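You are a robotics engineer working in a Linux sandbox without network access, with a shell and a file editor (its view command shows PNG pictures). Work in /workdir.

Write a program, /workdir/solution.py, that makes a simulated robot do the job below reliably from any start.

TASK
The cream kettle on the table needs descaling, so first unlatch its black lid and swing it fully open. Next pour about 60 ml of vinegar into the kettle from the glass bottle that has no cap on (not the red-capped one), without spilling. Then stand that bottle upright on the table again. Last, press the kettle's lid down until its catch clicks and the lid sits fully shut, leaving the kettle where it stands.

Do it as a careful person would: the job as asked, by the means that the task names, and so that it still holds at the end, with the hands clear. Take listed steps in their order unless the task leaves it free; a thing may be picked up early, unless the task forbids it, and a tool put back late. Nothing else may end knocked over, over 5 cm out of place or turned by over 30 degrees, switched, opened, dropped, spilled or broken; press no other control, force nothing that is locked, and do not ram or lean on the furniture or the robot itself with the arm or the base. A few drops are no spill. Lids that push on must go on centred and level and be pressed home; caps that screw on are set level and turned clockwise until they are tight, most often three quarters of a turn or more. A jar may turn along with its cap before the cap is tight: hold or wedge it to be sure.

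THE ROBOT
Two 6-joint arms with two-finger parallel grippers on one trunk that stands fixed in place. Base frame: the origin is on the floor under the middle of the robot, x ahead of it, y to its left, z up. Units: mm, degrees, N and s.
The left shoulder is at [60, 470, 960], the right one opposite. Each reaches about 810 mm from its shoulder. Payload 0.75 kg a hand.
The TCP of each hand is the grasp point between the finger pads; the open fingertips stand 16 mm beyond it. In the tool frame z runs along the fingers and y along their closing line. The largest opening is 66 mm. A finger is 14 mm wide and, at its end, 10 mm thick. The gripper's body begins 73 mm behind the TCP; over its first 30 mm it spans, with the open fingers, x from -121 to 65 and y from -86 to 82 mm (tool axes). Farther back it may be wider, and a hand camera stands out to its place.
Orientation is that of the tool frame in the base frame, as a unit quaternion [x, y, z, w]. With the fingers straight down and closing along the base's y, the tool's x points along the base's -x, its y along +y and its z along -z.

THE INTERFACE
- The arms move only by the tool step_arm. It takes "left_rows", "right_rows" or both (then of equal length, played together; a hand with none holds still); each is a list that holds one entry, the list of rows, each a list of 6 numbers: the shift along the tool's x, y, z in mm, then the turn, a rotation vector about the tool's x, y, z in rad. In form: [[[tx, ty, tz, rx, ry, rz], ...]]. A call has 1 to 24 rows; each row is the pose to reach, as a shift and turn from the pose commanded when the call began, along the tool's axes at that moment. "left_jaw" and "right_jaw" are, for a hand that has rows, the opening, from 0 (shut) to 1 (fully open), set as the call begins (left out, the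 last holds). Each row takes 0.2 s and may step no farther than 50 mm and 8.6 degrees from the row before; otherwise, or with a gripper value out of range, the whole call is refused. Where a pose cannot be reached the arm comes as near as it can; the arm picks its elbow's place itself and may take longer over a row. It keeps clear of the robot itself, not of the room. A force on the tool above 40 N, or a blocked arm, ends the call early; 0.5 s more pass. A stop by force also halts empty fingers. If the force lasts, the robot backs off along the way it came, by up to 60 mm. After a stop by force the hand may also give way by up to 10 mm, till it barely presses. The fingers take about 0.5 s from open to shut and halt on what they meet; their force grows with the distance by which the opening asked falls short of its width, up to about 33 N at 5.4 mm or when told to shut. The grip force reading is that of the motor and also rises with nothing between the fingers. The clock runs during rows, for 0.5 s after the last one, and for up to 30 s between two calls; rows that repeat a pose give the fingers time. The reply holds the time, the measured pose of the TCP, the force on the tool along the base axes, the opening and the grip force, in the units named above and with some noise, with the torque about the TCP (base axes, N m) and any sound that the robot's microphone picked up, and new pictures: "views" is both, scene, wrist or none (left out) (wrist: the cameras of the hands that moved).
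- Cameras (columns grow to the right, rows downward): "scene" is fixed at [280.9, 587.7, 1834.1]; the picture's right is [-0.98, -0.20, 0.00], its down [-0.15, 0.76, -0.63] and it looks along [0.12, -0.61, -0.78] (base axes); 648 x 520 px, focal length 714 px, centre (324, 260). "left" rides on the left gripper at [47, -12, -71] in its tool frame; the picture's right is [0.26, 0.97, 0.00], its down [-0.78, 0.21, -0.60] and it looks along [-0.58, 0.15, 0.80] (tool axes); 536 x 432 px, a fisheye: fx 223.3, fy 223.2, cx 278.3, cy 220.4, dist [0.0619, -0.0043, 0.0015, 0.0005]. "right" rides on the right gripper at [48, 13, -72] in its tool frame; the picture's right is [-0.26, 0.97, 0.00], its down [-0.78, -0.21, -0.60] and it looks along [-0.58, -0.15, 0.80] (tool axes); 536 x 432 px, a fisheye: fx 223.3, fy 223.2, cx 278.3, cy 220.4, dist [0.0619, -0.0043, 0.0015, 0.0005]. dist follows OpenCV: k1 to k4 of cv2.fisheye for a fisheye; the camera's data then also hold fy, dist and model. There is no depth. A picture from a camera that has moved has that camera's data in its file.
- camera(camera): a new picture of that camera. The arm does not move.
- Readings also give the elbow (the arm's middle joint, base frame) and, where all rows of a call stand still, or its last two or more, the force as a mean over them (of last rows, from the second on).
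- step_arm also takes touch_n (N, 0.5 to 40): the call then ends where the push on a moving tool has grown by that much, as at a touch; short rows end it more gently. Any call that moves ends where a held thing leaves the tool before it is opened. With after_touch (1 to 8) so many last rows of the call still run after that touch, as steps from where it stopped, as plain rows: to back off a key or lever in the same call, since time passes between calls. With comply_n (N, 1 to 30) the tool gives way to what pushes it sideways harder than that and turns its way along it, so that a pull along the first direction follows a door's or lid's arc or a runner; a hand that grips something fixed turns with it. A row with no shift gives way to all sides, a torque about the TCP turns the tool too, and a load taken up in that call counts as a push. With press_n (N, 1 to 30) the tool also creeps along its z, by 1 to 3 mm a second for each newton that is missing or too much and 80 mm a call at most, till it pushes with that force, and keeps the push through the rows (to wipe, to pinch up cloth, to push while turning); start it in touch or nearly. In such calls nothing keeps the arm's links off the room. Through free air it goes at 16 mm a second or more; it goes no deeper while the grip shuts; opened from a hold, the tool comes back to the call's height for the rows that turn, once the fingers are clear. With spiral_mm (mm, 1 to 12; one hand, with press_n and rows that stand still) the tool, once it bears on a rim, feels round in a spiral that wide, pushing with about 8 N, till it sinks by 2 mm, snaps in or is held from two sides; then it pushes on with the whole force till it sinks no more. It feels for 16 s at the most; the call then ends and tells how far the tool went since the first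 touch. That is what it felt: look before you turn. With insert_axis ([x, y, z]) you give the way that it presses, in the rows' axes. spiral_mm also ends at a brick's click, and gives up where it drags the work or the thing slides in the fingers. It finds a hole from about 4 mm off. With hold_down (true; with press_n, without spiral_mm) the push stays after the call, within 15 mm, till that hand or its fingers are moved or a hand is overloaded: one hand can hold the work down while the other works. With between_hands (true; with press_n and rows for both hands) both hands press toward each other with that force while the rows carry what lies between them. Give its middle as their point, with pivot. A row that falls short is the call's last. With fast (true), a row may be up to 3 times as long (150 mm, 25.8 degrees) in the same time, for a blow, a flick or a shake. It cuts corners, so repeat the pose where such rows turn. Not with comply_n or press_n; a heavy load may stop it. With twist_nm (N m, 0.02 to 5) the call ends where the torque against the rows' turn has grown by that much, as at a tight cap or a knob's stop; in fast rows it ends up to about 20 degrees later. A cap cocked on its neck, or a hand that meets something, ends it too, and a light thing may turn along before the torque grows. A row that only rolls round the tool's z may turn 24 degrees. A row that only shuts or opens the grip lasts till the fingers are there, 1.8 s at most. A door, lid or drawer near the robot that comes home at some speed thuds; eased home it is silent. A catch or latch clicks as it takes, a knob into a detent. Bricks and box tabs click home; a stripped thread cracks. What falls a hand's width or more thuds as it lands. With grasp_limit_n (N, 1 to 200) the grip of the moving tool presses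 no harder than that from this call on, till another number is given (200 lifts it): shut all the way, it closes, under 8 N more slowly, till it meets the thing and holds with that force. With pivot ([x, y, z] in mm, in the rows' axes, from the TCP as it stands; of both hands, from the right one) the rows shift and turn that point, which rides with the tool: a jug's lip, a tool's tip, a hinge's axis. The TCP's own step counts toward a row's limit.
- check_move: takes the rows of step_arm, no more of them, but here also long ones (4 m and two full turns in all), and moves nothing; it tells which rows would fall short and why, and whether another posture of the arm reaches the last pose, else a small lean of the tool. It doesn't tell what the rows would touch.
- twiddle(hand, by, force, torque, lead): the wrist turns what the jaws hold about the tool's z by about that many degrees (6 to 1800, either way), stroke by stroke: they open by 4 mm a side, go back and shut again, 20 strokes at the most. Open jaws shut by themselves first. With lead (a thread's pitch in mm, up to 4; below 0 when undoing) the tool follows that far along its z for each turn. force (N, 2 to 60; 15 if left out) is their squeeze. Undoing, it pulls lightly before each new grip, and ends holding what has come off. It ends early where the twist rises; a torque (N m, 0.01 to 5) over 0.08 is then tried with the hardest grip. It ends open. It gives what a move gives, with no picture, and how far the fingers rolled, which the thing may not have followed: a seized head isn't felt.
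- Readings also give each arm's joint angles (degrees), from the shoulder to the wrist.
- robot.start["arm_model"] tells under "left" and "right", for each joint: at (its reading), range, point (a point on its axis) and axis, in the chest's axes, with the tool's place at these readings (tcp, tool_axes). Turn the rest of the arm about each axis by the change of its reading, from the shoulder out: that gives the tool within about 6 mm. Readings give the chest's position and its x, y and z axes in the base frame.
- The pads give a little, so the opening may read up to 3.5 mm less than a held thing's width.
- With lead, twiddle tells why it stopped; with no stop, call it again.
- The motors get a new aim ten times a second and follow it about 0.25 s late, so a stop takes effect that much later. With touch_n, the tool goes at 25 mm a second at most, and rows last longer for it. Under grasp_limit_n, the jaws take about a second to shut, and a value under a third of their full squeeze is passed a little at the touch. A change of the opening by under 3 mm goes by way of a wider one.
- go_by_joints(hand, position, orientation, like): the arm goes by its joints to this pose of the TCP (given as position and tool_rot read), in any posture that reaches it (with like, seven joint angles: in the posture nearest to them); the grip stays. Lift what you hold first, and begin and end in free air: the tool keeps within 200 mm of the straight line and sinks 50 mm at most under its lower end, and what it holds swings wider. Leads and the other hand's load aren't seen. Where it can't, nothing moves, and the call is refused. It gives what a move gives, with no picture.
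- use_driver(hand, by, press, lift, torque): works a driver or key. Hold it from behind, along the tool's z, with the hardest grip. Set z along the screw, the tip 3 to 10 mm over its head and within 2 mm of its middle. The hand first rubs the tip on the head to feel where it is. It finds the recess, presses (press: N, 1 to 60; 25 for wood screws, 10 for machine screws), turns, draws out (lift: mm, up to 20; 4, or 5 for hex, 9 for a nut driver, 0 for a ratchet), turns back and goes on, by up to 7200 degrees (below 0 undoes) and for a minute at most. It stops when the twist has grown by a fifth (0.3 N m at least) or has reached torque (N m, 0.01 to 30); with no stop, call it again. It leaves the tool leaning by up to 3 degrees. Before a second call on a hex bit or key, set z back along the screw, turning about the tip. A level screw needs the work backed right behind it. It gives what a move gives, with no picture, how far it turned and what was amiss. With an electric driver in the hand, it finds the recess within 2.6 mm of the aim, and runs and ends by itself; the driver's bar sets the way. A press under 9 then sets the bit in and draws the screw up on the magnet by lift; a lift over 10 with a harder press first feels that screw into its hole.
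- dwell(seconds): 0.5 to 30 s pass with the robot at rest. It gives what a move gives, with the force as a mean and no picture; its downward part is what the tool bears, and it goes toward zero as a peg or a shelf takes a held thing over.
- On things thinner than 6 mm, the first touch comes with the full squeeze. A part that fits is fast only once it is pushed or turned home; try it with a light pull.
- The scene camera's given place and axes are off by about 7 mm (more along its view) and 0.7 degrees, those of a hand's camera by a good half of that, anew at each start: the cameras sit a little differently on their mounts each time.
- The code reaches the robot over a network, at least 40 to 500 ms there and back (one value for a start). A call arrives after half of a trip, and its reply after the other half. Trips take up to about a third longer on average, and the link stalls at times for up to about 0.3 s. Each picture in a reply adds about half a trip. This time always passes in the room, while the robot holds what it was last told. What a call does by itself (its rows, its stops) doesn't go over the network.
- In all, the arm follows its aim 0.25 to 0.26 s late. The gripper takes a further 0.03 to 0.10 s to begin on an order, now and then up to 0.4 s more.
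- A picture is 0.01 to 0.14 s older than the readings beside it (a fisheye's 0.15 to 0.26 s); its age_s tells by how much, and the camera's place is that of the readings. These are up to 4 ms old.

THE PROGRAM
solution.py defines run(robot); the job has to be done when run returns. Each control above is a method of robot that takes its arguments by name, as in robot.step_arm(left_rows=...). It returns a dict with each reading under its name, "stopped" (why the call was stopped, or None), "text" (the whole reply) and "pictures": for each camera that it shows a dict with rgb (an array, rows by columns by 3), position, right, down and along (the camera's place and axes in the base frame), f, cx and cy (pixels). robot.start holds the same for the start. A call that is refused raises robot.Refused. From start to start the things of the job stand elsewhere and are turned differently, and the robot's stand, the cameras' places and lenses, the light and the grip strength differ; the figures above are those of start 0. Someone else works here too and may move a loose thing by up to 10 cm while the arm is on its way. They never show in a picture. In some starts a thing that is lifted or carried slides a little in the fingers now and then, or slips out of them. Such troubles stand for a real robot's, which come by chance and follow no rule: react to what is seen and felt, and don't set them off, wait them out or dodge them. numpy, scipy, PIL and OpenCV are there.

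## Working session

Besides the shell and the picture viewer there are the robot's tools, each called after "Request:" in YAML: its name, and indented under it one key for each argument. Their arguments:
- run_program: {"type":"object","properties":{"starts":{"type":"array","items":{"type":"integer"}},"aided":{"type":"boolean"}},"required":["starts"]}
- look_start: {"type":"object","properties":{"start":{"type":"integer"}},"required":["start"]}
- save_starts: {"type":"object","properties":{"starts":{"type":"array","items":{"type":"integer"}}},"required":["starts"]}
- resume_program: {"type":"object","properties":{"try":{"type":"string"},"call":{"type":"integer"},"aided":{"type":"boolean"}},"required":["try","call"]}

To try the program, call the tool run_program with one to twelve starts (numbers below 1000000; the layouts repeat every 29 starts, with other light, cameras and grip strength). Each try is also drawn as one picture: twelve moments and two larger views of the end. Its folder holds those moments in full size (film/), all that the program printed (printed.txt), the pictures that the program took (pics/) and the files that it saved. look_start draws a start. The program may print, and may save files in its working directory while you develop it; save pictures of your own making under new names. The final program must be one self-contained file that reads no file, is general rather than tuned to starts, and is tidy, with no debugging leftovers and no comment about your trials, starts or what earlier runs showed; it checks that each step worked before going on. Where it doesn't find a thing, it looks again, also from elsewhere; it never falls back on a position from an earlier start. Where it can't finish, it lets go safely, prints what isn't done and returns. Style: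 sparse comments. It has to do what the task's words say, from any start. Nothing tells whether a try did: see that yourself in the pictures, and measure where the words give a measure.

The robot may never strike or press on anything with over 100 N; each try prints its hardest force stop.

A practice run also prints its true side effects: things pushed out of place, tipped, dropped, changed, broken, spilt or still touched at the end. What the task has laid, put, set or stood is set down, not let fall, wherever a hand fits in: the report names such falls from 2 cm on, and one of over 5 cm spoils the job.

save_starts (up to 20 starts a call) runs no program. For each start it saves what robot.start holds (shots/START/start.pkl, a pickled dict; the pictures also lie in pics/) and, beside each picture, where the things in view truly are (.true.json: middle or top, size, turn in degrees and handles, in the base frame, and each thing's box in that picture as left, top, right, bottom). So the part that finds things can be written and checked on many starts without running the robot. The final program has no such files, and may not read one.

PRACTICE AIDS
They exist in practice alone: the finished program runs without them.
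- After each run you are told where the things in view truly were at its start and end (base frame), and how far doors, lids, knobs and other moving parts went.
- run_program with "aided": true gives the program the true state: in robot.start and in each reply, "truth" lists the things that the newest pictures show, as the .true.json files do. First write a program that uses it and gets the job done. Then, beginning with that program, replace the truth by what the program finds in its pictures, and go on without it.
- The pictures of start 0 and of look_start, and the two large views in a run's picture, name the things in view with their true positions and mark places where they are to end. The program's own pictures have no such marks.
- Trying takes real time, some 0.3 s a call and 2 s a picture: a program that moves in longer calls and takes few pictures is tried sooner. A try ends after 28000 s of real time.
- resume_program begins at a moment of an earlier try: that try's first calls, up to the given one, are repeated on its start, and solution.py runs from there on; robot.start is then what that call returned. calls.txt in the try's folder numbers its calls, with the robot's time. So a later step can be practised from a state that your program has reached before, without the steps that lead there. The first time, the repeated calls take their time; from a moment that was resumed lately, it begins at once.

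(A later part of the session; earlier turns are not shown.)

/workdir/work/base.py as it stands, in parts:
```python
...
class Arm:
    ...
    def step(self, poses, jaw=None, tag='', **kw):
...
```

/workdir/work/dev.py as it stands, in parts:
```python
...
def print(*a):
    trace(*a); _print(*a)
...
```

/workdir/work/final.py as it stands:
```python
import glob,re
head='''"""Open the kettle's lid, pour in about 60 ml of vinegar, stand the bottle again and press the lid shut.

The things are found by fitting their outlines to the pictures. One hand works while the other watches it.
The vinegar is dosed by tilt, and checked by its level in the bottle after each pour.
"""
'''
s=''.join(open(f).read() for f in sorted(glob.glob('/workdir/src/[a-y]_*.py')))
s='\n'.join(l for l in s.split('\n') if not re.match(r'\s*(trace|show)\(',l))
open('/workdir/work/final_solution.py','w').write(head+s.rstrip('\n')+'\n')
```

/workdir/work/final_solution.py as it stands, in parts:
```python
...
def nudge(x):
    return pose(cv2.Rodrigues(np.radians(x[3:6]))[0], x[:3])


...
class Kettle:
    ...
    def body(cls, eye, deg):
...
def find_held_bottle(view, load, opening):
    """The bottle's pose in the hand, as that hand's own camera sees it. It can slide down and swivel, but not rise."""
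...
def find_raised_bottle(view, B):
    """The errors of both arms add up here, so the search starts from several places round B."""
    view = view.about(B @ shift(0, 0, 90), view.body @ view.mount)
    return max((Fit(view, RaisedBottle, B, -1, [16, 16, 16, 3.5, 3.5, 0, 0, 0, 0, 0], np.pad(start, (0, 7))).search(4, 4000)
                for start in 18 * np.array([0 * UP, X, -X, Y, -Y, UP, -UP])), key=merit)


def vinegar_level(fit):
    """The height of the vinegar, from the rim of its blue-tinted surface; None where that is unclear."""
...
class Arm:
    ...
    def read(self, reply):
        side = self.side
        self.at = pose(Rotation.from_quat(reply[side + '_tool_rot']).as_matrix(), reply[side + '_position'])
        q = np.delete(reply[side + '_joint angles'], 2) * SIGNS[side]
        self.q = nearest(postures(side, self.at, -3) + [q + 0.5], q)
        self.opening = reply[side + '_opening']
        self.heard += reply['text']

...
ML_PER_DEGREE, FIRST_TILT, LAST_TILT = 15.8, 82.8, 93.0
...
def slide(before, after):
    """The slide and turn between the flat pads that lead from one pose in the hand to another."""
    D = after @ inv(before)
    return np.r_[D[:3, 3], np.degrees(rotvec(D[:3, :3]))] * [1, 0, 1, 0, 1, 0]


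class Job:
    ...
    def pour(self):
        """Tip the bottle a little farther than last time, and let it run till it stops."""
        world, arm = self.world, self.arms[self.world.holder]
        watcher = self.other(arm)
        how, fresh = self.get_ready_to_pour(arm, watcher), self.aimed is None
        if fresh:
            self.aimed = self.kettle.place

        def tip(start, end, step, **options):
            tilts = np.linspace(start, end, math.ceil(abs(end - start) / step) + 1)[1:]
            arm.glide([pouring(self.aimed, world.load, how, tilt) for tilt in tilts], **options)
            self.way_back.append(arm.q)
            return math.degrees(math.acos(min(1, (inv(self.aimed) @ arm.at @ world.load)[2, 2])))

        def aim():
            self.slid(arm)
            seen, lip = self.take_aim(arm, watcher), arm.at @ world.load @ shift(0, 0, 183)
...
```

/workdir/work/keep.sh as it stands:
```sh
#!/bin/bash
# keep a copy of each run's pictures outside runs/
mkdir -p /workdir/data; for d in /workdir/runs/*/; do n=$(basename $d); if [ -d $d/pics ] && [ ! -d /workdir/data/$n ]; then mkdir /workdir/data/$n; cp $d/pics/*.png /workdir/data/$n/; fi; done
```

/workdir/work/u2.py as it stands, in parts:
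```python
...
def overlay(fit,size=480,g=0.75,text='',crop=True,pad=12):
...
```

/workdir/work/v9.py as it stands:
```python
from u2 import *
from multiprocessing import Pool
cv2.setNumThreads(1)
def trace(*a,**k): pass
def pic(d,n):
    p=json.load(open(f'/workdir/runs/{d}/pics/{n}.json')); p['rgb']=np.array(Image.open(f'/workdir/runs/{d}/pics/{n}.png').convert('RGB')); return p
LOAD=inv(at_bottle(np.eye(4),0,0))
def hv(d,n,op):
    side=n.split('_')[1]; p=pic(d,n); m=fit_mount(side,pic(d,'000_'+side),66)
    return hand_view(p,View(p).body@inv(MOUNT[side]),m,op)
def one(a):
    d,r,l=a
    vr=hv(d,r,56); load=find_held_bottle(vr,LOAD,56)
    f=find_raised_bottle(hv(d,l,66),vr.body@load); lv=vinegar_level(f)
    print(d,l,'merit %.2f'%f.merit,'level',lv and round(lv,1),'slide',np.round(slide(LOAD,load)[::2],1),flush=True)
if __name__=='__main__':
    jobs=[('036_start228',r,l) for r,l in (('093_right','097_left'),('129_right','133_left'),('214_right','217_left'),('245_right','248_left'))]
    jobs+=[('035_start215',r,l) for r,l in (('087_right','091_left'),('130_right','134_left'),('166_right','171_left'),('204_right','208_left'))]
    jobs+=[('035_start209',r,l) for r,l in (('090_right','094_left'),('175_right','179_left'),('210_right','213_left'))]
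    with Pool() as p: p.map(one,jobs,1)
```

Request:
run_program:
  starts: [255,284,248,240,237,238,242,244,252,254,257,235]

```text
start 255: the program ran to its end; ended at 710 s after 245 calls; force stops 0; side effects: none; picture: runs/037_start255/film.png
truly, at the start (base frame, mm): kettle lid middle [438.0, 121.0, 1019.0], turned to -0.0 degrees (shut 0.0, open 82.0); vinegar bottle middle [366.0, -150.0, 911.0], turned -83.0 degrees; kettle middle [419.0, 101.0, 918.0], turned -132.0 degrees; lid middle [400.0, -300.0, 828.0], turned -90.0 degrees; kettle switch middle [331.0, 148.0, 842.0], turned to -0.0 degrees (shut 0.0, open 14.0)
truly, at the end (base frame, mm): kettle lid middle [439.0, 116.0, 1019.0], turned to -0.0 degrees (shut 0.0, open 82.0); vinegar bottle middle [366.0, -150.0, 911.0], turned -88.0 degrees; kettle middle [420.0, 96.0, 918.0], turned -132.0 degrees; lid middle [400.0, -300.0, 828.0], turned -90.0 degrees
truly, parts that move: kettle lid turns from 0 (shut) to 82 (open) degrees: -0 at the start, -0 to 82 on the way, -0 at the end; kettle switch turns from 0 (shut) to 14 (open) degrees: -0 at the start, -0 to -0 on the way, 0 at the end; right table drawer slides from 0 (shut) to 320 (open) mm: 0 at the start, 0 to 0 on the way, 0 at the end; left table drawer slides from 0 (shut) to 320 (open) mm: 0 at the start, 0 to 0 on the way, 0 at the end
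Done; poured about 61 ml.

start 284: the program ran to its end; ended at 514 s after 204 calls; force stops 0; side effects: none; picture: runs/037_start284/film.png
truly, at the start (base frame, mm): kettle lid middle [438.0, 121.0, 1019.0], turned to -0.0 degrees (shut 0.0, open 82.0); vinegar bottle middle [366.0, -150.0, 911.0], turned -83.0 degrees; kettle middle [419.0, 101.0, 918.0], turned -132.0 degrees; work table top [680.0, 200.0, 820.0], turned -90.0 degrees; lid middle [400.0, -300.0, 828.0], turned -90.0 degrees; kettle switch middle [331.0, 148.0, 842.0], turned to -0.0 degrees (shut 0.0, open 14.0)
truly, at the end (base frame, mm): kettle lid middle [437.0, 120.0, 1019.0], turned to -0.0 degrees (shut 0.0, open 82.0); vinegar bottle middle [367.0, -148.0, 911.0], turned -87.0 degrees; kettle middle [417.0, 100.0, 918.0], turned -133.0 degrees; lid middle [400.0, -300.0, 828.0], turned -90.0 degrees; kettle switch middle [331.0, 149.0, 842.0], turned to 0.0 degrees (shut 0.0, open 14.0)
truly, parts that move: kettle lid turns from 0 (shut) to 82 (open) degrees: -0 at the start, -0 to 82 on the way, -0 at the end; kettle switch turns from 0 (shut) to 14 (open) degrees: -0 at the start, -0 to -0 on the way, 0 at the end; right table drawer slides from 0 (shut) to 320 (open) mm: 0 at the start, 0 to 0 on the way, 0 at the end
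Done; poured about 55 ml.

start 248: the program ran to its end; ended at 601 s after 228 calls; force stops 0; side effects: none; picture: runs/037_start248/film.png
truly, at the start (base frame, mm): kettle lid middle [319.0, 120.0, 1019.0], turned to -0.0 degrees (shut 0.0, open 82.0); vinegar bottle middle [419.0, -239.0, 911.0], turned 60.0 degrees; kettle middle [319.0, 92.0, 918.0], turned -87.0 degrees; lid middle [350.0, -350.0, 828.0], turned -90.0 degrees
truly, at the end (base frame, mm): kettle lid middle [318.0, 119.0, 1019.0], turned to -0.0 degrees (shut 0.0, open 82.0); vinegar bottle middle [420.0, -238.0, 911.0], turned 56.0 degrees; kettle middle [319.0, 91.0, 918.0], turned -87.0 degrees; lid middle [350.0, -350.0, 828.0], turned -90.0 degrees
truly, parts that move: kettle lid turns from 0 (shut) to 82 (open) degrees: -0 at the start, -0 to 82 on the way, -0 at the end; kettle switch turns from 0 (shut) to 14 (open) degrees: -0 at the start, -0 to -0 on the way, 0 at the end; right table drawer slides from 0 (shut) to 320 (open) mm: 0 at the start, 0 to 0 on the way, 0 at the end; left table drawer slides from 0 (shut) to 320 (open) mm: 0 at the start, 0 to 0 on the way, 0 at the end
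Done; poured about 58 ml.

start 240: the program ran to its end; ended at 569 s after 231 calls; force stops 0; side effects: none; picture: runs/037_start240/film.png
truly, at the start (base frame, mm): kettle lid middle [425.0, 63.0, 1019.0], turned to -0.0 degrees (shut 0.0, open 82.0); vinegar bottle middle [469.0, -165.0, 911.0], turned 117.0 degrees; kettle middle [429.0, 35.0, 918.0], turned -82.0 degrees; work table top [680.0, 100.0, 820.0], turned -90.0 degrees; lid middle [400.0, -400.0, 828.0], turned -90.0 degrees
truly, at the end (base frame, mm): kettle lid middle [422.0, 63.0, 1019.0], turned to -0.0 degrees (shut 0.0, open 82.0); vinegar bottle middle [470.0, -164.0, 911.0], turned 115.0 degrees; kettle middle [426.0, 35.0, 918.0], turned -79.0 degrees; work table top [680.0, 100.0, 820.0], turned -90.0 degrees; lid middle [400.0, -400.0, 828.0], turned -90.0 degrees
truly, parts that move: kettle lid turns from 0 (shut) to 82 (open) degrees: -0 at the start, -0 to 82 on the way, -0 at the end; left table drawer slides from 0 (shut) to 320 (open) mm: 0 at the start, 0 to 0 on the way, 0 at the end; kettle switch turns from 0 (shut) to 14 (open) degrees: -0 at the start, -0 to -0 on the way, 0 at the end
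Done; poured about 61 ml.

start 237: the program ran to its end; ended at 813 s after 289 calls; force stops 0; side effects: none; picture: runs/037_start237/film.png
truly, at the start (base frame, mm): kettle lid middle [383.0, 123.0, 1019.0], turned to -0.0 degrees (shut 0.0, open 82.0); vinegar bottle middle [352.0, -111.0, 911.0], turned -8.0 degrees; kettle middle [367.0, 100.0, 918.0], turned -123.0 degrees; work table top [630.0, 250.0, 820.0], turned -90.0 degrees; kettle switch middle [273.0, 133.0, 842.0], turned to -0.0 degrees (shut 0.0, open 14.0); lid middle [350.0, -250.0, 828.0], turned -90.0 degrees
truly, at the end (base frame, mm): kettle lid middle [383.0, 125.0, 1019.0], turned to -0.0 degrees (shut 0.0, open 82.0); vinegar bottle middle [360.0, -115.0, 911.0], turned -20.0 degrees; kettle middle [368.0, 101.0, 918.0], turned -122.0 degrees; work table top [630.0, 250.0, 820.0], turned -90.0 degrees; kettle switch middle [273.0, 131.0, 842.0], turned to 0.0 degrees (shut 0.0, open 14.0); lid middle [350.0, -250.0, 828.0], turned -90.0 degrees
truly, parts that move: kettle lid turns from 0 (shut) to 82 (open) degrees: -0 at the start, -0 to 82 on the way, -0 at the end; kettle switch turns from 0 (shut) to 14 (open) degrees: -0 at the start, -0 to -0 on the way, 0 at the end
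Done; poured about 77 ml.

start 238: the program ran to its end; ended at 550 s after 211 calls; force stops 0; side effects: none; picture: runs/037_start238/film.png
truly, at the start (base frame, mm): kettle lid middle [398.0, 114.0, 1019.0], turned to -0.0 degrees (shut 0.0, open 82.0); vinegar bottle middle [276.0, -105.0, 911.0], turned 81.0 degrees; kettle middle [391.0, 86.0, 918.0], turned -102.0 degrees; work table top [630.0, 200.0, 820.0], turned -90.0 degrees; lid middle [350.0, -300.0, 828.0], turned -90.0 degrees; kettle switch middle [292.0, 83.0, 842.0], turned to -0.0 degrees (shut 0.0, open 14.0)
truly, at the end (base frame, mm): kettle lid middle [400.0, 115.0, 1019.0], turned to -0.0 degrees (shut 0.0, open 82.0); vinegar bottle middle [277.0, -102.0, 911.0], turned 72.0 degrees; kettle middle [393.0, 88.0, 918.0], turned -104.0 degrees; work table top [630.0, 200.0, 820.0], turned -90.0 degrees; lid middle [350.0, -300.0, 828.0], turned -90.0 degrees; kettle switch middle [293.0, 88.0, 842.0], turned to 0.0 degrees (shut 0.0, open 14.0)
truly, parts that move: kettle lid turns from 0 (shut) to 82 (open) degrees: -0 at the start, -0 to 82 on the way, -0 at the end; kettle switch turns from 0 (shut) to 14 (open) degrees: -0 at the start, -0 to -0 on the way, 0 at the end
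Done; poured about 63 ml.

start 242: the program ran to its end; ended at 491 s after 207 calls; force stops 0; side effects: none; picture: runs/037_start242/film.png
truly, at the start (base frame, mm): kettle lid middle [359.0, 25.0, 1019.0], turned to -0.0 degrees (shut 0.0, open 82.0); vinegar bottle middle [434.0, -323.0, 911.0], turned -67.0 degrees; kettle middle [373.0, 1.0, 918.0], turned -58.0 degrees; lid middle [350.0, -350.0, 828.0], turned -90.0 degrees
truly, at the end (base frame, mm): kettle lid middle [358.0, 27.0, 1019.0], turned to -0.0 degrees (shut 0.0, open 82.0); vinegar bottle middle [437.0, -323.0, 911.0], turned -74.0 degrees; kettle middle [372.0, 2.0, 918.0], turned -59.0 degrees; work table top [630.0, 150.0, 820.0], turned -90.0 degrees; lid middle [350.0, -350.0, 828.0], turned -90.0 degrees
truly, parts that move: kettle lid turns from 0 (shut) to 82 (open) degrees: -0 at the start, -0 to 82 on the way, -0 at the end; kettle switch turns from 0 (shut) to 14 (open) degrees: -0 at the start, -0 to -0 on the way, 0 at the end
Done; poured about 55 ml.

start 244: the program ran to its end; ended at 596 s after 243 calls; force stops 0; side effects: none; picture: runs/037_start244/film.png
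truly, at the start (base frame, mm): kettle lid middle [412.0, 117.0, 1019.0], turned to -0.0 degrees (shut 0.0, open 82.0); vinegar bottle middle [443.0, -183.0, 911.0], turned 35.0 degrees; kettle middle [409.0, 89.0, 918.0], turned -96.0 degrees; lid middle [400.0, -300.0, 828.0], turned -90.0 degrees
truly, at the end (base frame, mm): kettle lid middle [413.0, 117.0, 1019.0], turned to -0.0 degrees (shut 0.0, open 82.0); vinegar bottle middle [446.0, -181.0, 911.0], turned 34.0 degrees; kettle middle [409.0, 89.0, 918.0], turned -96.0 degrees; work table top [680.0, 200.0, 820.0], turned -90.0 degrees; lid middle [400.0, -300.0, 828.0], turned -90.0 degrees
truly, parts that move: kettle lid turns from 0 (shut) to 82 (open) degrees: -0 at the start, -0 to 81.9 on the way, -0 at the end; kettle switch turns from 0 (shut) to 14 (open) degrees: -0 at the start, -0 to -0 on the way, 0 at the end
Done; poured about 67 ml.

start 252: the program ran to its end; ended at 519 s after 200 calls; force stops 0; side effects: none; picture: runs/037_start252/film.png
truly, at the start (base frame, mm): kettle lid middle [403.0, 122.0, 1019.0], turned to -0.0 degrees (shut 0.0, open 82.0); vinegar bottle middle [441.0, -222.0, 911.0], turned -52.0 degrees; kettle middle [382.0, 140.0, 918.0], turned 139.0 degrees; lid middle [400.0, -350.0, 828.0], turned -90.0 degrees; kettle switch middle [427.0, 229.0, 842.0], turned to -0.0 degrees (shut 0.0, open 14.0)
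truly, at the end (base frame, mm): kettle lid middle [402.0, 122.0, 1019.0], turned to -0.0 degrees (shut 0.0, open 82.0); vinegar bottle middle [444.0, -221.0, 911.0], turned -52.0 degrees; kettle middle [382.0, 141.0, 918.0], turned 139.0 degrees; work table top [680.0, 150.0, 820.0], turned -90.0 degrees; lid middle [400.0, -350.0, 828.0], turned -90.0 degrees; kettle switch middle [427.0, 229.0, 842.0], turned to 0.0 degrees (shut 0.0, open 14.0)
truly, parts that move: kettle lid turns from 0 (shut) to 82 (open) degrees: -0 at the start, -0 to 82 on the way, -0 at the end; kettle switch turns from 0 (shut) to 14 (open) degrees: -0 at the start, -0 to -0 on the way, 0 at the end; right table drawer slides from 0 (shut) to 320 (open) mm: 0 at the start, 0 to 0 on the way, 0 at the end
Done; poured about 64 ml.

start 254: the program ran to its end; ended at 566 s after 214 calls; force stops 0; side effects: none; picture: runs/037_start254/film.png
truly, at the start (base frame, mm): kettle lid middle [434.0, 35.0, 1019.0], turned to -0.0 degrees (shut 0.0, open 82.0); vinegar bottle middle [374.0, -411.0, 911.0], turned -164.0 degrees; kettle middle [439.0, 7.0, 918.0], turned -79.0 degrees; work table top [680.0, 0.0, 820.0], turned -90.0 degrees; lid middle [400.0, -500.0, 828.0], turned -90.0 degrees
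truly, at the end (base frame, mm): kettle lid middle [435.0, 35.0, 1019.0], turned to -0.0 degrees (shut 0.0, open 82.0); vinegar bottle middle [375.0, -408.0, 911.0], turned -157.0 degrees; kettle middle [439.0, 7.0, 918.0], turned -80.0 degrees; work table top [680.0, 0.0, 820.0], turned -90.0 degrees; lid middle [400.0, -500.0, 828.0], turned -90.0 degrees
truly, parts that move: kettle lid turns from 0 (shut) to 82 (open) degrees: -0 at the start, -0 to 82 on the way, -0 at the end; left table drawer slides from 0 (shut) to 320 (open) mm: 0 at the start, 0 to 0 on the way, 0 at the end; kettle switch turns from 0 (shut) to 14 (open) degrees: -0 at the start, -0 to -0 on the way, 0 at the end; right table drawer slides from 0 (shut) to 320 (open) mm: 0 at the start, 0 to 0 on the way, 0 at the end
Done; poured about 58 ml.

start 257: the program ran to its end; ended at 517 s after 206 calls; force stops 1, the hardest at 40 N; side effects: none; picture: runs/037_start257/film.png
truly, at the start (base frame, mm): kettle lid middle [370.0, 63.0, 1019.0], turned to -0.0 degrees (shut 0.0, open 82.0); vinegar bottle middle [447.0, -85.0, 911.0], turned -35.0 degrees; kettle middle [397.0, 70.0, 918.0], turned 15.0 degrees; work table top [680.0, 200.0, 820.0], turned -90.0 degrees; lid middle [400.0, -300.0, 828.0], turned -90.0 degrees
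truly, at the end (base frame, mm): kettle lid middle [369.0, 62.0, 1019.0], turned to -0.0 degrees (shut 0.0, open 82.0); vinegar bottle middle [448.0, -86.0, 911.0], turned -33.0 degrees; kettle middle [397.0, 69.0, 918.0], turned 15.0 degrees; work table top [680.0, 200.0, 820.0], turned -90.0 degrees; lid middle [400.0, -300.0, 828.0], turned -90.0 degrees
truly, parts that move: kettle lid turns from 0 (shut) to 82 (open) degrees: -0 at the start, -0 to 82 on the way, -0 at the end; kettle switch turns from 0 (shut) to 14 (open) degrees: -0 at the start, -0 to -0 on the way, 0 at the end; right table drawer slides from 0 (shut) to 320 (open) mm: 0 at the start, 0 to 0 on the way, 0 at the end
Done; poured about 55 ml.

start 235: the program ran to its end; ended at 588 s after 208 calls; force stops 0; side effects: none; picture: runs/037_start235/film.png
truly, at the start (base frame, mm): kettle lid middle [403.0, 156.0, 1019.0], turned to -0.0 degrees (shut 0.0, open 82.0); vinegar bottle middle [476.0, -323.0, 911.0], turned -149.0 degrees; kettle middle [389.0, 180.0, 918.0], turned 120.0 degrees; work table top [680.0, 150.0, 820.0], turned -90.0 degrees; lid middle [400.0, -350.0, 828.0], turned -90.0 degrees; kettle switch middle [461.0, 249.0, 842.0], turned to -0.0 degrees (shut 0.0, open 14.0)
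truly, at the end (base frame, mm): kettle lid middle [405.0, 158.0, 1019.0], turned to -0.0 degrees (shut 0.0, open 82.0); vinegar bottle middle [478.0, -323.0, 911.0], turned -148.0 degrees; kettle middle [390.0, 182.0, 918.0], turned 123.0 degrees; work table top [680.0, 150.0, 820.0], turned -90.0 degrees; lid middle [400.0, -350.0, 828.0], turned -90.0 degrees
truly, parts that move: kettle lid turns from 0 (shut) to 82 (open) degrees: -0 at the start, -0 to 82 on the way, -0 at the end; kettle switch turns from 0 (shut) to 14 (open) degrees: -0 at the start, -0 to -0 on the way, 0 at the end; right table drawer slides from 0 (shut) to 320 (open) mm: 0 at the start, 0 to 0 on the way, 0 at the end; left table drawer slides from 0 (shut) to 320 (open) mm: 0 at the start, 0 to 0 on the way, 0 at the end
Done; poured about 57 ml.
```

```bash
cd /workdir && cmp solution.py work/solution_037.py && echo intact; work/keep.sh; cd work && python chk.py 037 | grep start; cd ..; for s in 037_start237 037_start244; do echo $s; grep dwell runs/$s/calls.txt | tr '\n' ';'; echo; ls runs/$s/pics | grep png | sed 's/.png//' | tr '\n' ' '; echo; done
```

```text
intact
037_start235 outline 81.0 -> 55.5: 58 ml | tint 81.4 56.0 58 ml | Done; poured about 57 ml.
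037_start238 outline 80.8 -> 53.7: 62 ml | tint 80.5 54.0 60 ml | Done; poured about 63 ml.
037_start240 outline 79.8 -> 53.6: 60 ml | tint 79.0 52.1 61 ml | Done; poured about 61 ml.
037_start237 outline 80.5 -> 80.3: 0 ml | tint 83.1 None None | Done; poured about 77 ml.
037_start242 outline 81.4 -> 57.3: 55 ml | tint 82.1 57.6 56 ml | Done; poured about 55 ml.
037_start248 outline 80.6 -> 54.6: 59 ml | tint 82.8 52.6 69 ml | Done; poured about 58 ml.
037_start244 outline 80.2 -> 52.8: 62 ml | tint 80.3 50.8 67 ml | Done; poured about 67 ml.
037_start252 outline 82.0 -> 54.7: 62 ml | tint 82.6 53.9 65 ml | Done; poured about 64 ml.
037_start254 outline 81.5 -> 57.3: 55 ml | tint None None None | Done; poured about 58 ml.
037_start257 outline 78.7 -> 54.7: 54 ml | tint None None None | Done; poured about 55 ml.
037_start255 outline 80.6 -> 54.8: 59 ml | tint 81.0 55.6 58 ml | Done; poured about 61 ml.
037_start284 outline 80.6 -> 56.9: 54 ml | tint 80.3 57.1 53 ml | Done; poured about 55 ml.
037_start237
141 351.5 s dwell;174 457.6 s dwell;211 577.6 s dwell;
000_left 000_right 000_scene 001_scene 006_right 010_right 011_left 015_left 022_left 026_left 029_right 031_right 034_right 036_right 039_right 041_right 044_right 046_right 054_right 058_right 067_scene 070_right 074_right 076_right 078_right 080_right 083_right 086_right 089_right 093_right 097_left 100_right 104_right 121_right 124_scene 126_right 130_right 132_right 134_right 137_right 139_right 143_right 145_right 148_left 151_right 152_left 157_right 158_left 161_right 162_left 177_right 178_right 183_left 188_left 195_right 196_left 199_right 200_left 214_right 219_left 222_right 224_left 229_left 235_right 236_left 239_right 240_left 256_right 257_right 261_left 265_right 267_right 284_right 287_scene 290_right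 295_right 296_left 298_left 300_left 302_left 304_right 306_right 308_right 311_right 313_right 315_right 317_right 319_right 326_right 329_right 
037_start244
96 218.6 s dwell;127 299.8 s dwell;160 384.6 s dwell;
000_left 000_right 000_scene 001_scene 005_right 009_right 010_left 013_left 015_left 017_left 020_right 022_right 025_right 027_right 030_right 032_right 035_right 037_right 040_right 047_right 051_right 060_scene 063_right 067_right 069_right 071_right 073_right 076_right 079_right 082_right 084_right 088_left 093_left 097_right 098_left 102_right 103_left 107_right 108_left 125_right 130_left 135_left 142_right 143_left 146_right 147_left 161_right 166_left 171_left 177_right 178_left 182_right 183_left 198_right 203_left 206_right 209_right 226_right 230_scene 234_right 238_right 239_left 243_left 245_left 247_left 251_right 253_right 255_right 258_right 260_right 262_right 264_right 266_right 268_right 275_right 279_right 
```

View /workdir/work/v4.jpg

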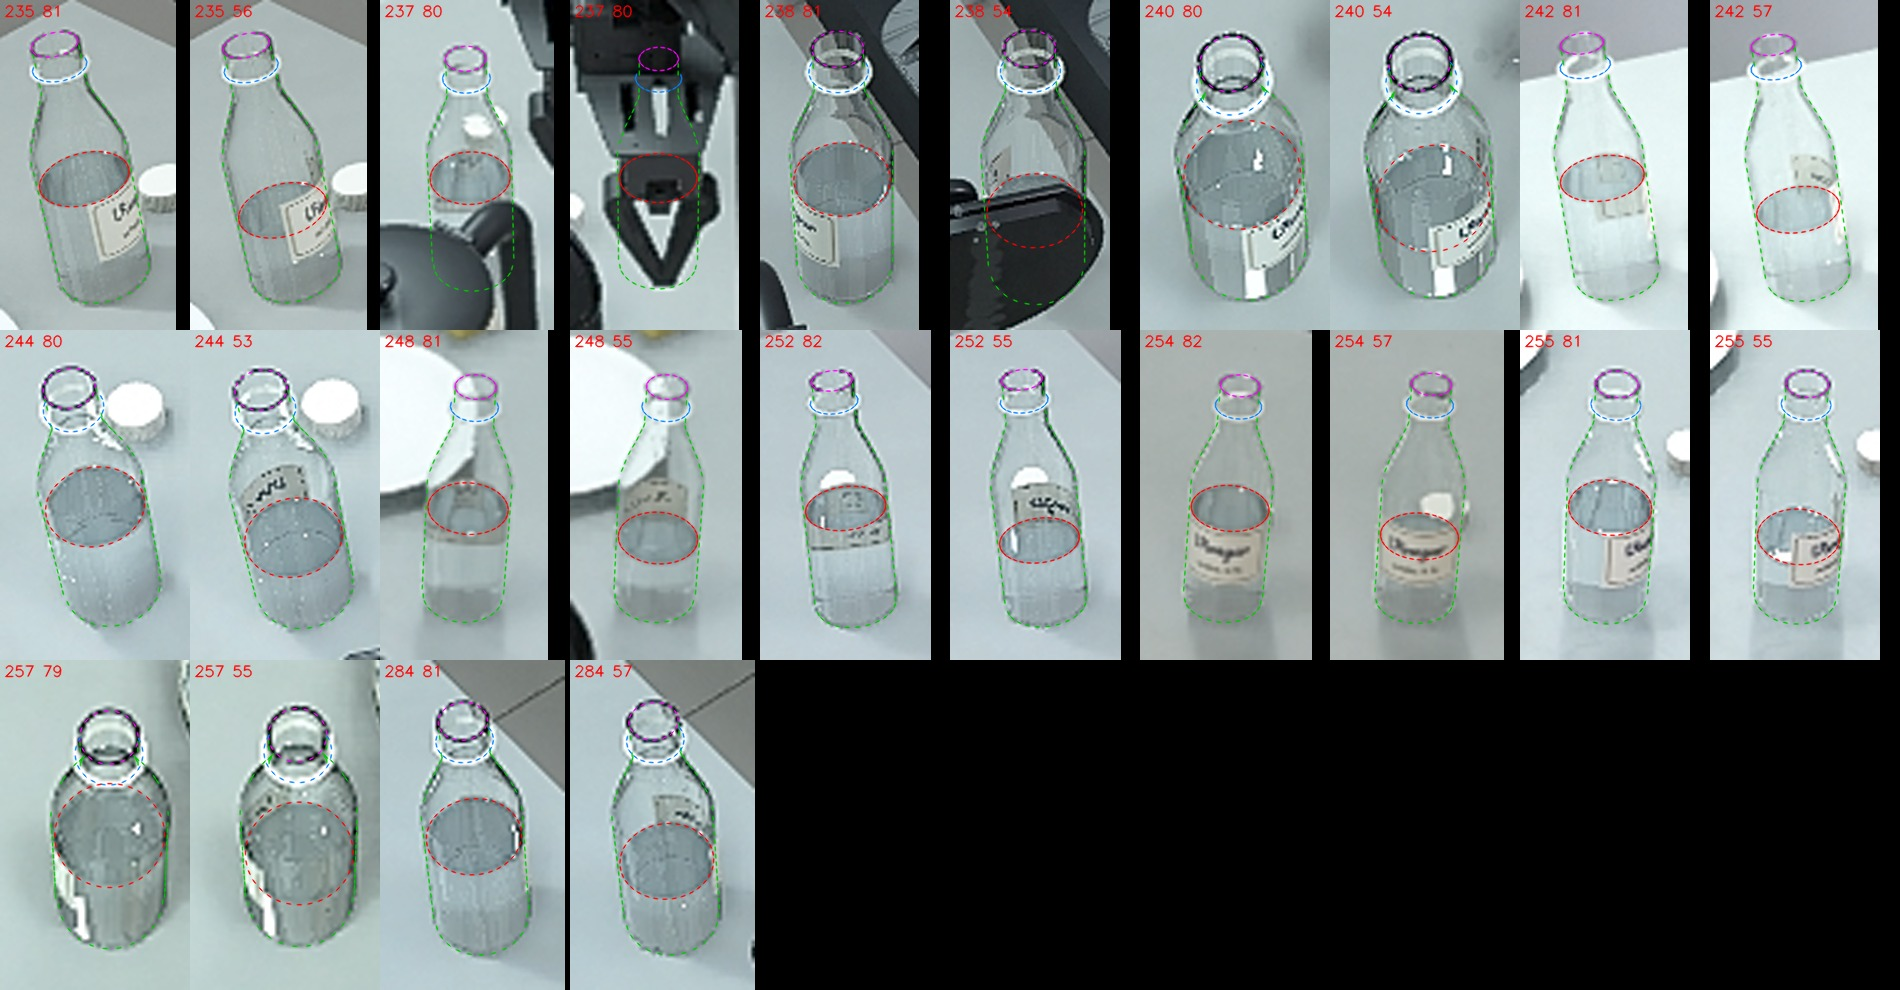

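```bash
cd /workdir/work && cat > v12.py <<'E'
import sys; sys.argv=sys.argv[:1]
from v9 import *
def one(a):
    d,r,l=a
    vr=hv(d,r,56); load=find_held_bottle(vr,LOAD,56)
    if l is None:
        B=vr.body@load; print(d,r,'slide',np.round(slide(LOAD,load)[::2],1),'tool',vr.body[:3,3].round(0),'axis tilt by readings %.1f'%math.degrees(math.acos(B[2,2])),'tool y tilt %.1f'%math.degrees(math.asin(vr.body[2,1])),flush=True); return
    f=find_raised_bottle(hv(d,l,66),vr.body@load); lv=vinegar_level(f)
    print(d,l,'merit %.2f'%f.merit,'level',lv and round(lv,1),'slide',np.round(slide(LOAD,load)[::2],1),flush=True)
    if lv: f.setting0=lv; f.x[9]=0
    im=overlay(f,400,text=l+' %.1f'%(lv or 0)); return cv2.copyMakeBorder(im,0,400-im.shape[0],0,400-im.shape[1],0)
if __name__=='__main__':
    d='037_start237'
    jobs=[(d,r,l) for r,l in (('093_right','097_left'),('178_right','183_left'),('214_right','219_left'),('257_right','261_left'))]
    jobs+=[(d,r+'_right',None) for r in '143 145 151 157 161 177 195 199 222 235 239 256'.split()]
    with Pool() as p: ims=p.map(one,jobs,1)
    cv2.imwrite('v12.jpg',np.hstack(ims[:4]),[1,92])
E
timeout 300 python v12.py | grep -v steps | sort; sed -n '128,142p;163,175p;198,212p' ../runs/037_start237/calls.txt | paste - - - - -
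```

```text
037_start237 097_left merit 0.62 level None slide [28.   3.7  0.7]
037_start237 143_right slide [ 1.6 -1.4  0.2] tool [ 376. -119.  905.] axis tilt by readings 3.7 tool y tilt 2.0
037_start237 145_right slide [ 1.1 -0.1 -0.4] tool [ 375. -119.  965.] axis tilt by readings 2.8 tool y tilt 1.9
037_start237 151_right slide [ 2.2 -0.8  0.2] tool [ 213.  157. 1186.] axis tilt by readings 1.1 tool y tilt 0.2
037_start237 157_right slide [ 3.  -1.9  1. ] tool [ 259.  147. 1177.] axis tilt by readings 59.9 tool y tilt 55.8
037_start237 161_right slide [ 2.3 -1.   0.3] tool [ 270.  145. 1171.] axis tilt by readings 80.1 tool y tilt 73.2
037_start237 177_right slide [14.2 -1.4  2.1] tool [ 402. -144. 1061.] axis tilt by readings 2.2 tool y tilt -0.5
037_start237 183_left merit 0.58 level 79.8 slide [14.4 -1.4  2. ]
037_start237 195_right slide [13.2 -1.3  2.3] tool [ 271.  145. 1189.] axis tilt by readings 56.6 tool y tilt 54.3
037_start237 199_right slide [12.9  0.2  1.2] tool [ 280.  145. 1178.] axis tilt by readings 78.1 tool y tilt 73.1
037_start237 219_left merit 0.60 level 71.4 slide [15.9 -0.1  1.8]
037_start237 222_right slide [17.3 -1.6  2.6] tool [ 403. -142. 1030.] axis tilt by readings 1.5 tool y tilt -1.3
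037_start237 235_right slide [14.9 -0.4  2.2] tool [ 270.  144. 1192.] axis tilt by readings 55.7 tool y tilt 54.0
037_start237 239_right slide [15.4 -0.1  2. ] tool [ 281.  144. 1179.] axis tilt by readings 78.1 tool y tilt 73.1
037_start237 256_right slide [20.7 -0.9  3.7] tool [ 400. -141. 1028.] axis tilt by readings 2.5 tool y tilt -0.9
037_start237 261_left merit 0.54 level 46.4 slide [20.7 -0.9  3.8]
128 323.9 s camera	129 325.4 s camera	130 329.6 s step_arm	131 331.2 s step_arm	132 331.6 s camera
133 333.4 s camera	134 336.3 s step_arm	135 338.8 s step_arm	136 340.3 s step_arm	137 341.8 s step_arm
138 343.1 s step_arm	139 344.3 s step_arm	140 345.6 s step_arm	141 351.5 s dwell	142 353.6 s step_arm
163 432.9 s step_arm	164 434.6 s step_arm	165 434.9 s camera	166 436.5 s camera	167 440.5 s step_arm
168 444.8 s step_arm	169 446.3 s step_arm	170 447.8 s step_arm	171 449.0 s step_arm	172 450.4 s step_arm
173 451.7 s step_arm	174 457.6 s dwell	175 460.1 s step_arm	198 546.1 s camera	199 550.5 s step_arm
200 552.3 s step_arm	201 552.7 s camera	202 554.7 s camera	203 558.1 s step_arm	204 563.3 s step_arm
205 565.0 s step_arm	206 566.5 s step_arm	207 567.9 s step_arm	208 569.1 s step_arm	209 570.4 s step_arm
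210 571.7 s step_arm	211 577.6 s dwell	212 580.3 s step_arm		
```

View /workdir/work/v12.jpg

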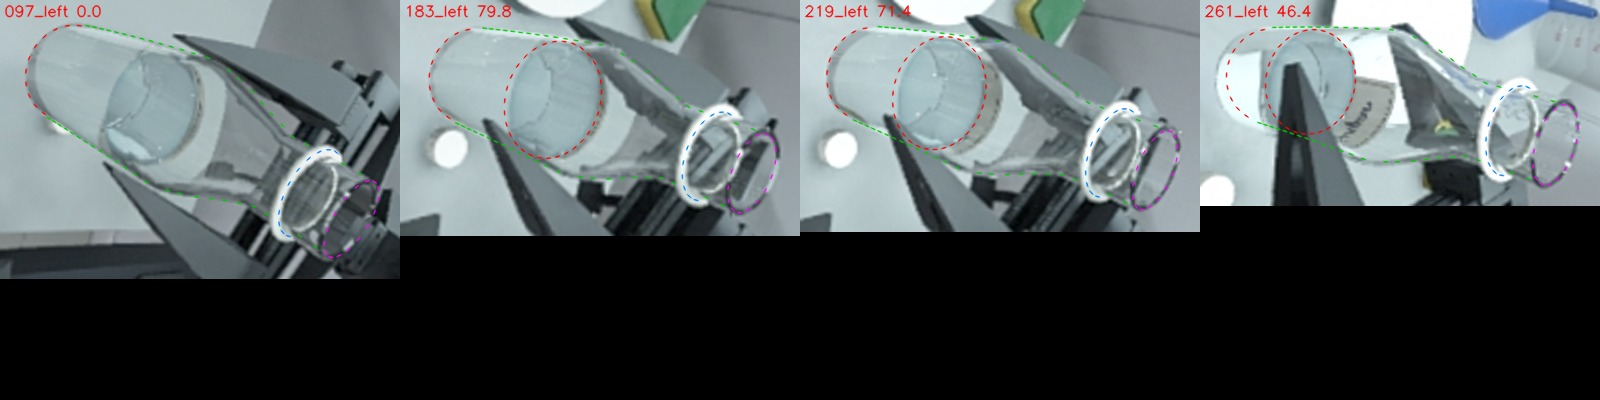

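```bash
cd /workdir/work && cat > t_dose.py <<'E'
import numpy as np
rng=np.random.default_rng(0)
def sim(f,T,model):
    on=83.5+rng.normal()*1.1; slope=15.8*(1+abs(rng.normal())*0.25 if model=='slope' else 1)
    true=0;poured=0;tilts=[];dry=False;full=rng.normal()*1.3
    for n in range(1,11):
        goal=82.8 if not tilts else tilts[-1]+f*(T-poured)/15.8+0.35*dry
        tilts.append(goal+rng.uniform(-.2,.15))
        e=rng.normal()*(0.38 if model=='noise' else 0.15)+(model=='spike')*(rng.random()<.2)*rng.uniform(.5,1.1)
        true=max(true,(tilts[-1]+e-on)*slope); new=true+full+rng.normal()*1.3; dry=new-poured<2.3; poured=new
        if poured>54-max(0,n-4): break
    return true,n
for model in ('noise','spike','slope'):
    for f,T in ((1,60.5),(.85,60.5),(.75,60.5),(.65,60.5),(.55,60.5)):
        A=np.array([sim(f,T,model) for _ in range(6000)])
        print(model,f,T,'mean %.1f  >70: %.3f  >75: %.3f  <50: %.3f  pours %.1f max %d'%(A[:,0].mean(),(A[:,0]>70).mean(),(A[:,0]>75).mean(),(A[:,0]<50).mean(),A[:,1].mean(),A[:,1].max()))
E
timeout 100 python t_dose.py; grep -n -E "def next_tilt" -A8 ../src/h_job.py; grep -n "def slid(" -A12 ../src/h_job.py; grep -n "self.located = self.opened" ../src/h_job.py
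```

```text
noise 1 60.5 mean 64.0  >70: 0.197  >75: 0.078  <50: 0.000  pours 2.7 max 5
noise 0.85 60.5 mean 62.7  >70: 0.143  >75: 0.047  <50: 0.000  pours 3.1 max 6
noise 0.75 60.5 mean 62.0  >70: 0.110  >75: 0.035  <50: 0.001  pours 3.5 max 6
noise 0.65 60.5 mean 61.3  >70: 0.095  >75: 0.028  <50: 0.001  pours 3.9 max 7
noise 0.55 60.5 mean 60.6  >70: 0.076  >75: 0.021  <50: 0.003  pours 4.4 max 7
spike 1 60.5 mean 63.2  >70: 0.155  >75: 0.070  <50: 0.000  pours 2.6 max 5
spike 0.85 60.5 mean 61.6  >70: 0.117  >75: 0.043  <50: 0.000  pours 3.0 max 5
spike 0.75 60.5 mean 61.3  >70: 0.107  >75: 0.032  <50: 0.001  pours 3.4 max 6
spike 0.65 60.5 mean 60.8  >70: 0.092  >75: 0.028  <50: 0.002  pours 3.8 max 7
spike 0.55 60.5 mean 60.4  >70: 0.084  >75: 0.025  <50: 0.003  pours 4.4 max 7
slope 1 60.5 mean 67.2  >70: 0.291  >75: 0.166  <50: 0.000  pours 2.3 max 4
slope 0.85 60.5 mean 62.5  >70: 0.114  >75: 0.049  <50: 0.001  pours 2.6 max 5
slope 0.75 60.5 mean 60.4  >70: 0.051  >75: 0.011  <50: 0.001  pours 3.0 max 6
slope 0.65 60.5 mean 59.4  >70: 0.027  >75: 0.005  <50: 0.001  pours 3.4 max 6
slope 0.55 60.5 mean 59.0  >70: 0.024  >75: 0.004  <50: 0.002  pours 4.0 max 7
391:    def next_tilt(self, fresh):
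392-        """A fresh aim may be off, so its first tilt errs on the dry side. A dry tilt is followed by a larger step."""
393-        if not self.tilts:
394-            return FIRST_TILT
395-        more = (WANTED_ML + 0.5 - self.poured) / ML_PER_DEGREE
396-        return max(FIRST_TILT, max(self.tilts) + more - 1.3) if fresh else self.tilts[-1] + more + 0.35 * self.dry
397-
398-    def pour(self):
399-        """Tip the bottle a little farther than last time, and let it run till it stops."""
300:    def slid(self, arm):
301-        """See whether the bottle has slid in the fingers, and allow for it."""
302-        if arm.opening < 20:
303-            raise Trouble('the bottle has left the fingers')
304-        change = slide(self.world.load, find_held_bottle(arm.look(), self.world.load, arm.opening))
305-        trace('slid', change.round(1), 'in all', slide(self.gripped[0], self.world.load).round(1), arm.opening)
306-        if np.linalg.norm(change / [5, 1, 3, 1, 2.5, 1]) > 1:
307-            self.world.load, self.gauge_plan = nudge(change) @ self.world.load, None
308-            return True
309-
310-    def barely_held(self):
311-        return self.arms[self.world.holder].opening < self.gripped[1] - 3
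312-
27:        self.located = self.opened = self.gauged = self.dry = self.shut = self.parked = self.upset = False
```

```bash
cd /workdir && cp -r src work/src_037 && python - <<'E'
p='src/h_job.py'; s=open(p).read()
def rep(a,b):
    global s
    assert s.count(a)==1,a
    s=s.replace(a,b)
rep("self.located = self.opened = self.gauged = self.dry = self.shut = self.parked = self.upset = False",
    "self.located = self.opened = self.gauged = self.shut = self.parked = False\n        self.dry = self.slippery = self.upset = False")
rep("self.world.load, self.gauge_plan = nudge(change) @ self.world.load, None\n",
    "self.world.load, self.gauge_plan, self.slippery = nudge(change) @ self.world.load, None, True\n")
rep('''"""A fresh aim may be off, so its first tilt errs on the dry side. A dry tilt is followed by a larger step."""''',
    '''"""A fresh aim or a bottle that slides makes the tilt less sure, so it errs on the dry side.
        A dry tilt is followed by a larger step."""''')
rep("        return max(FIRST_TILT, max(self.tilts) + more - 1.3) if fresh else self.tilts[-1] + more + 0.35 * self.dry\n",
    "        if fresh:\n            return max(FIRST_TILT, max(self.tilts) + more - 1.3)\n        return self.tilts[-1] + more * (0.7 if self.slippery else 1) + 0.35 * self.dry\n")
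open(p,'w').write(s)
E
python work/final.py && python work/lint.py work/final_solution.py && cp work/final_solution.py solution.py && cp solution.py work/solution_038.py; diff work/solution_037.py solution.py; python -c "import solution"
```

```text
attributes never read set()
1230c1230,1231
<         self.located = self.opened = self.gauged = self.dry = self.shut = self.parked = self.upset = False
---
>         self.located = self.opened = self.gauged = self.shut = self.parked = False
>         self.dry = self.slippery = self.upset = False
1499c1500
<             self.world.load, self.gauge_plan = nudge(change) @ self.world.load, None
---
>             self.world.load, self.gauge_plan, self.slippery = nudge(change) @ self.world.load, None, True
1577c1578,1579
<         """A fresh aim may be off, so its first tilt errs on the dry side. A dry tilt is followed by a larger step."""
---
>         """A fresh aim or a bottle that slides makes the tilt less sure, so it errs on the dry side.
>         A dry tilt is followed by a larger step."""
1581c1583,1585
<         return max(FIRST_TILT, max(self.tilts) + more - 1.3) if fresh else self.tilts[-1] + more + 0.35 * self.dry
---
>         if fresh:
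>             return max(FIRST_TILT, max(self.tilts) + more - 1.3)
>         return self.tilts[-1] + more * (0.7 if self.slippery else 1) + 0.35 * self.dry
```

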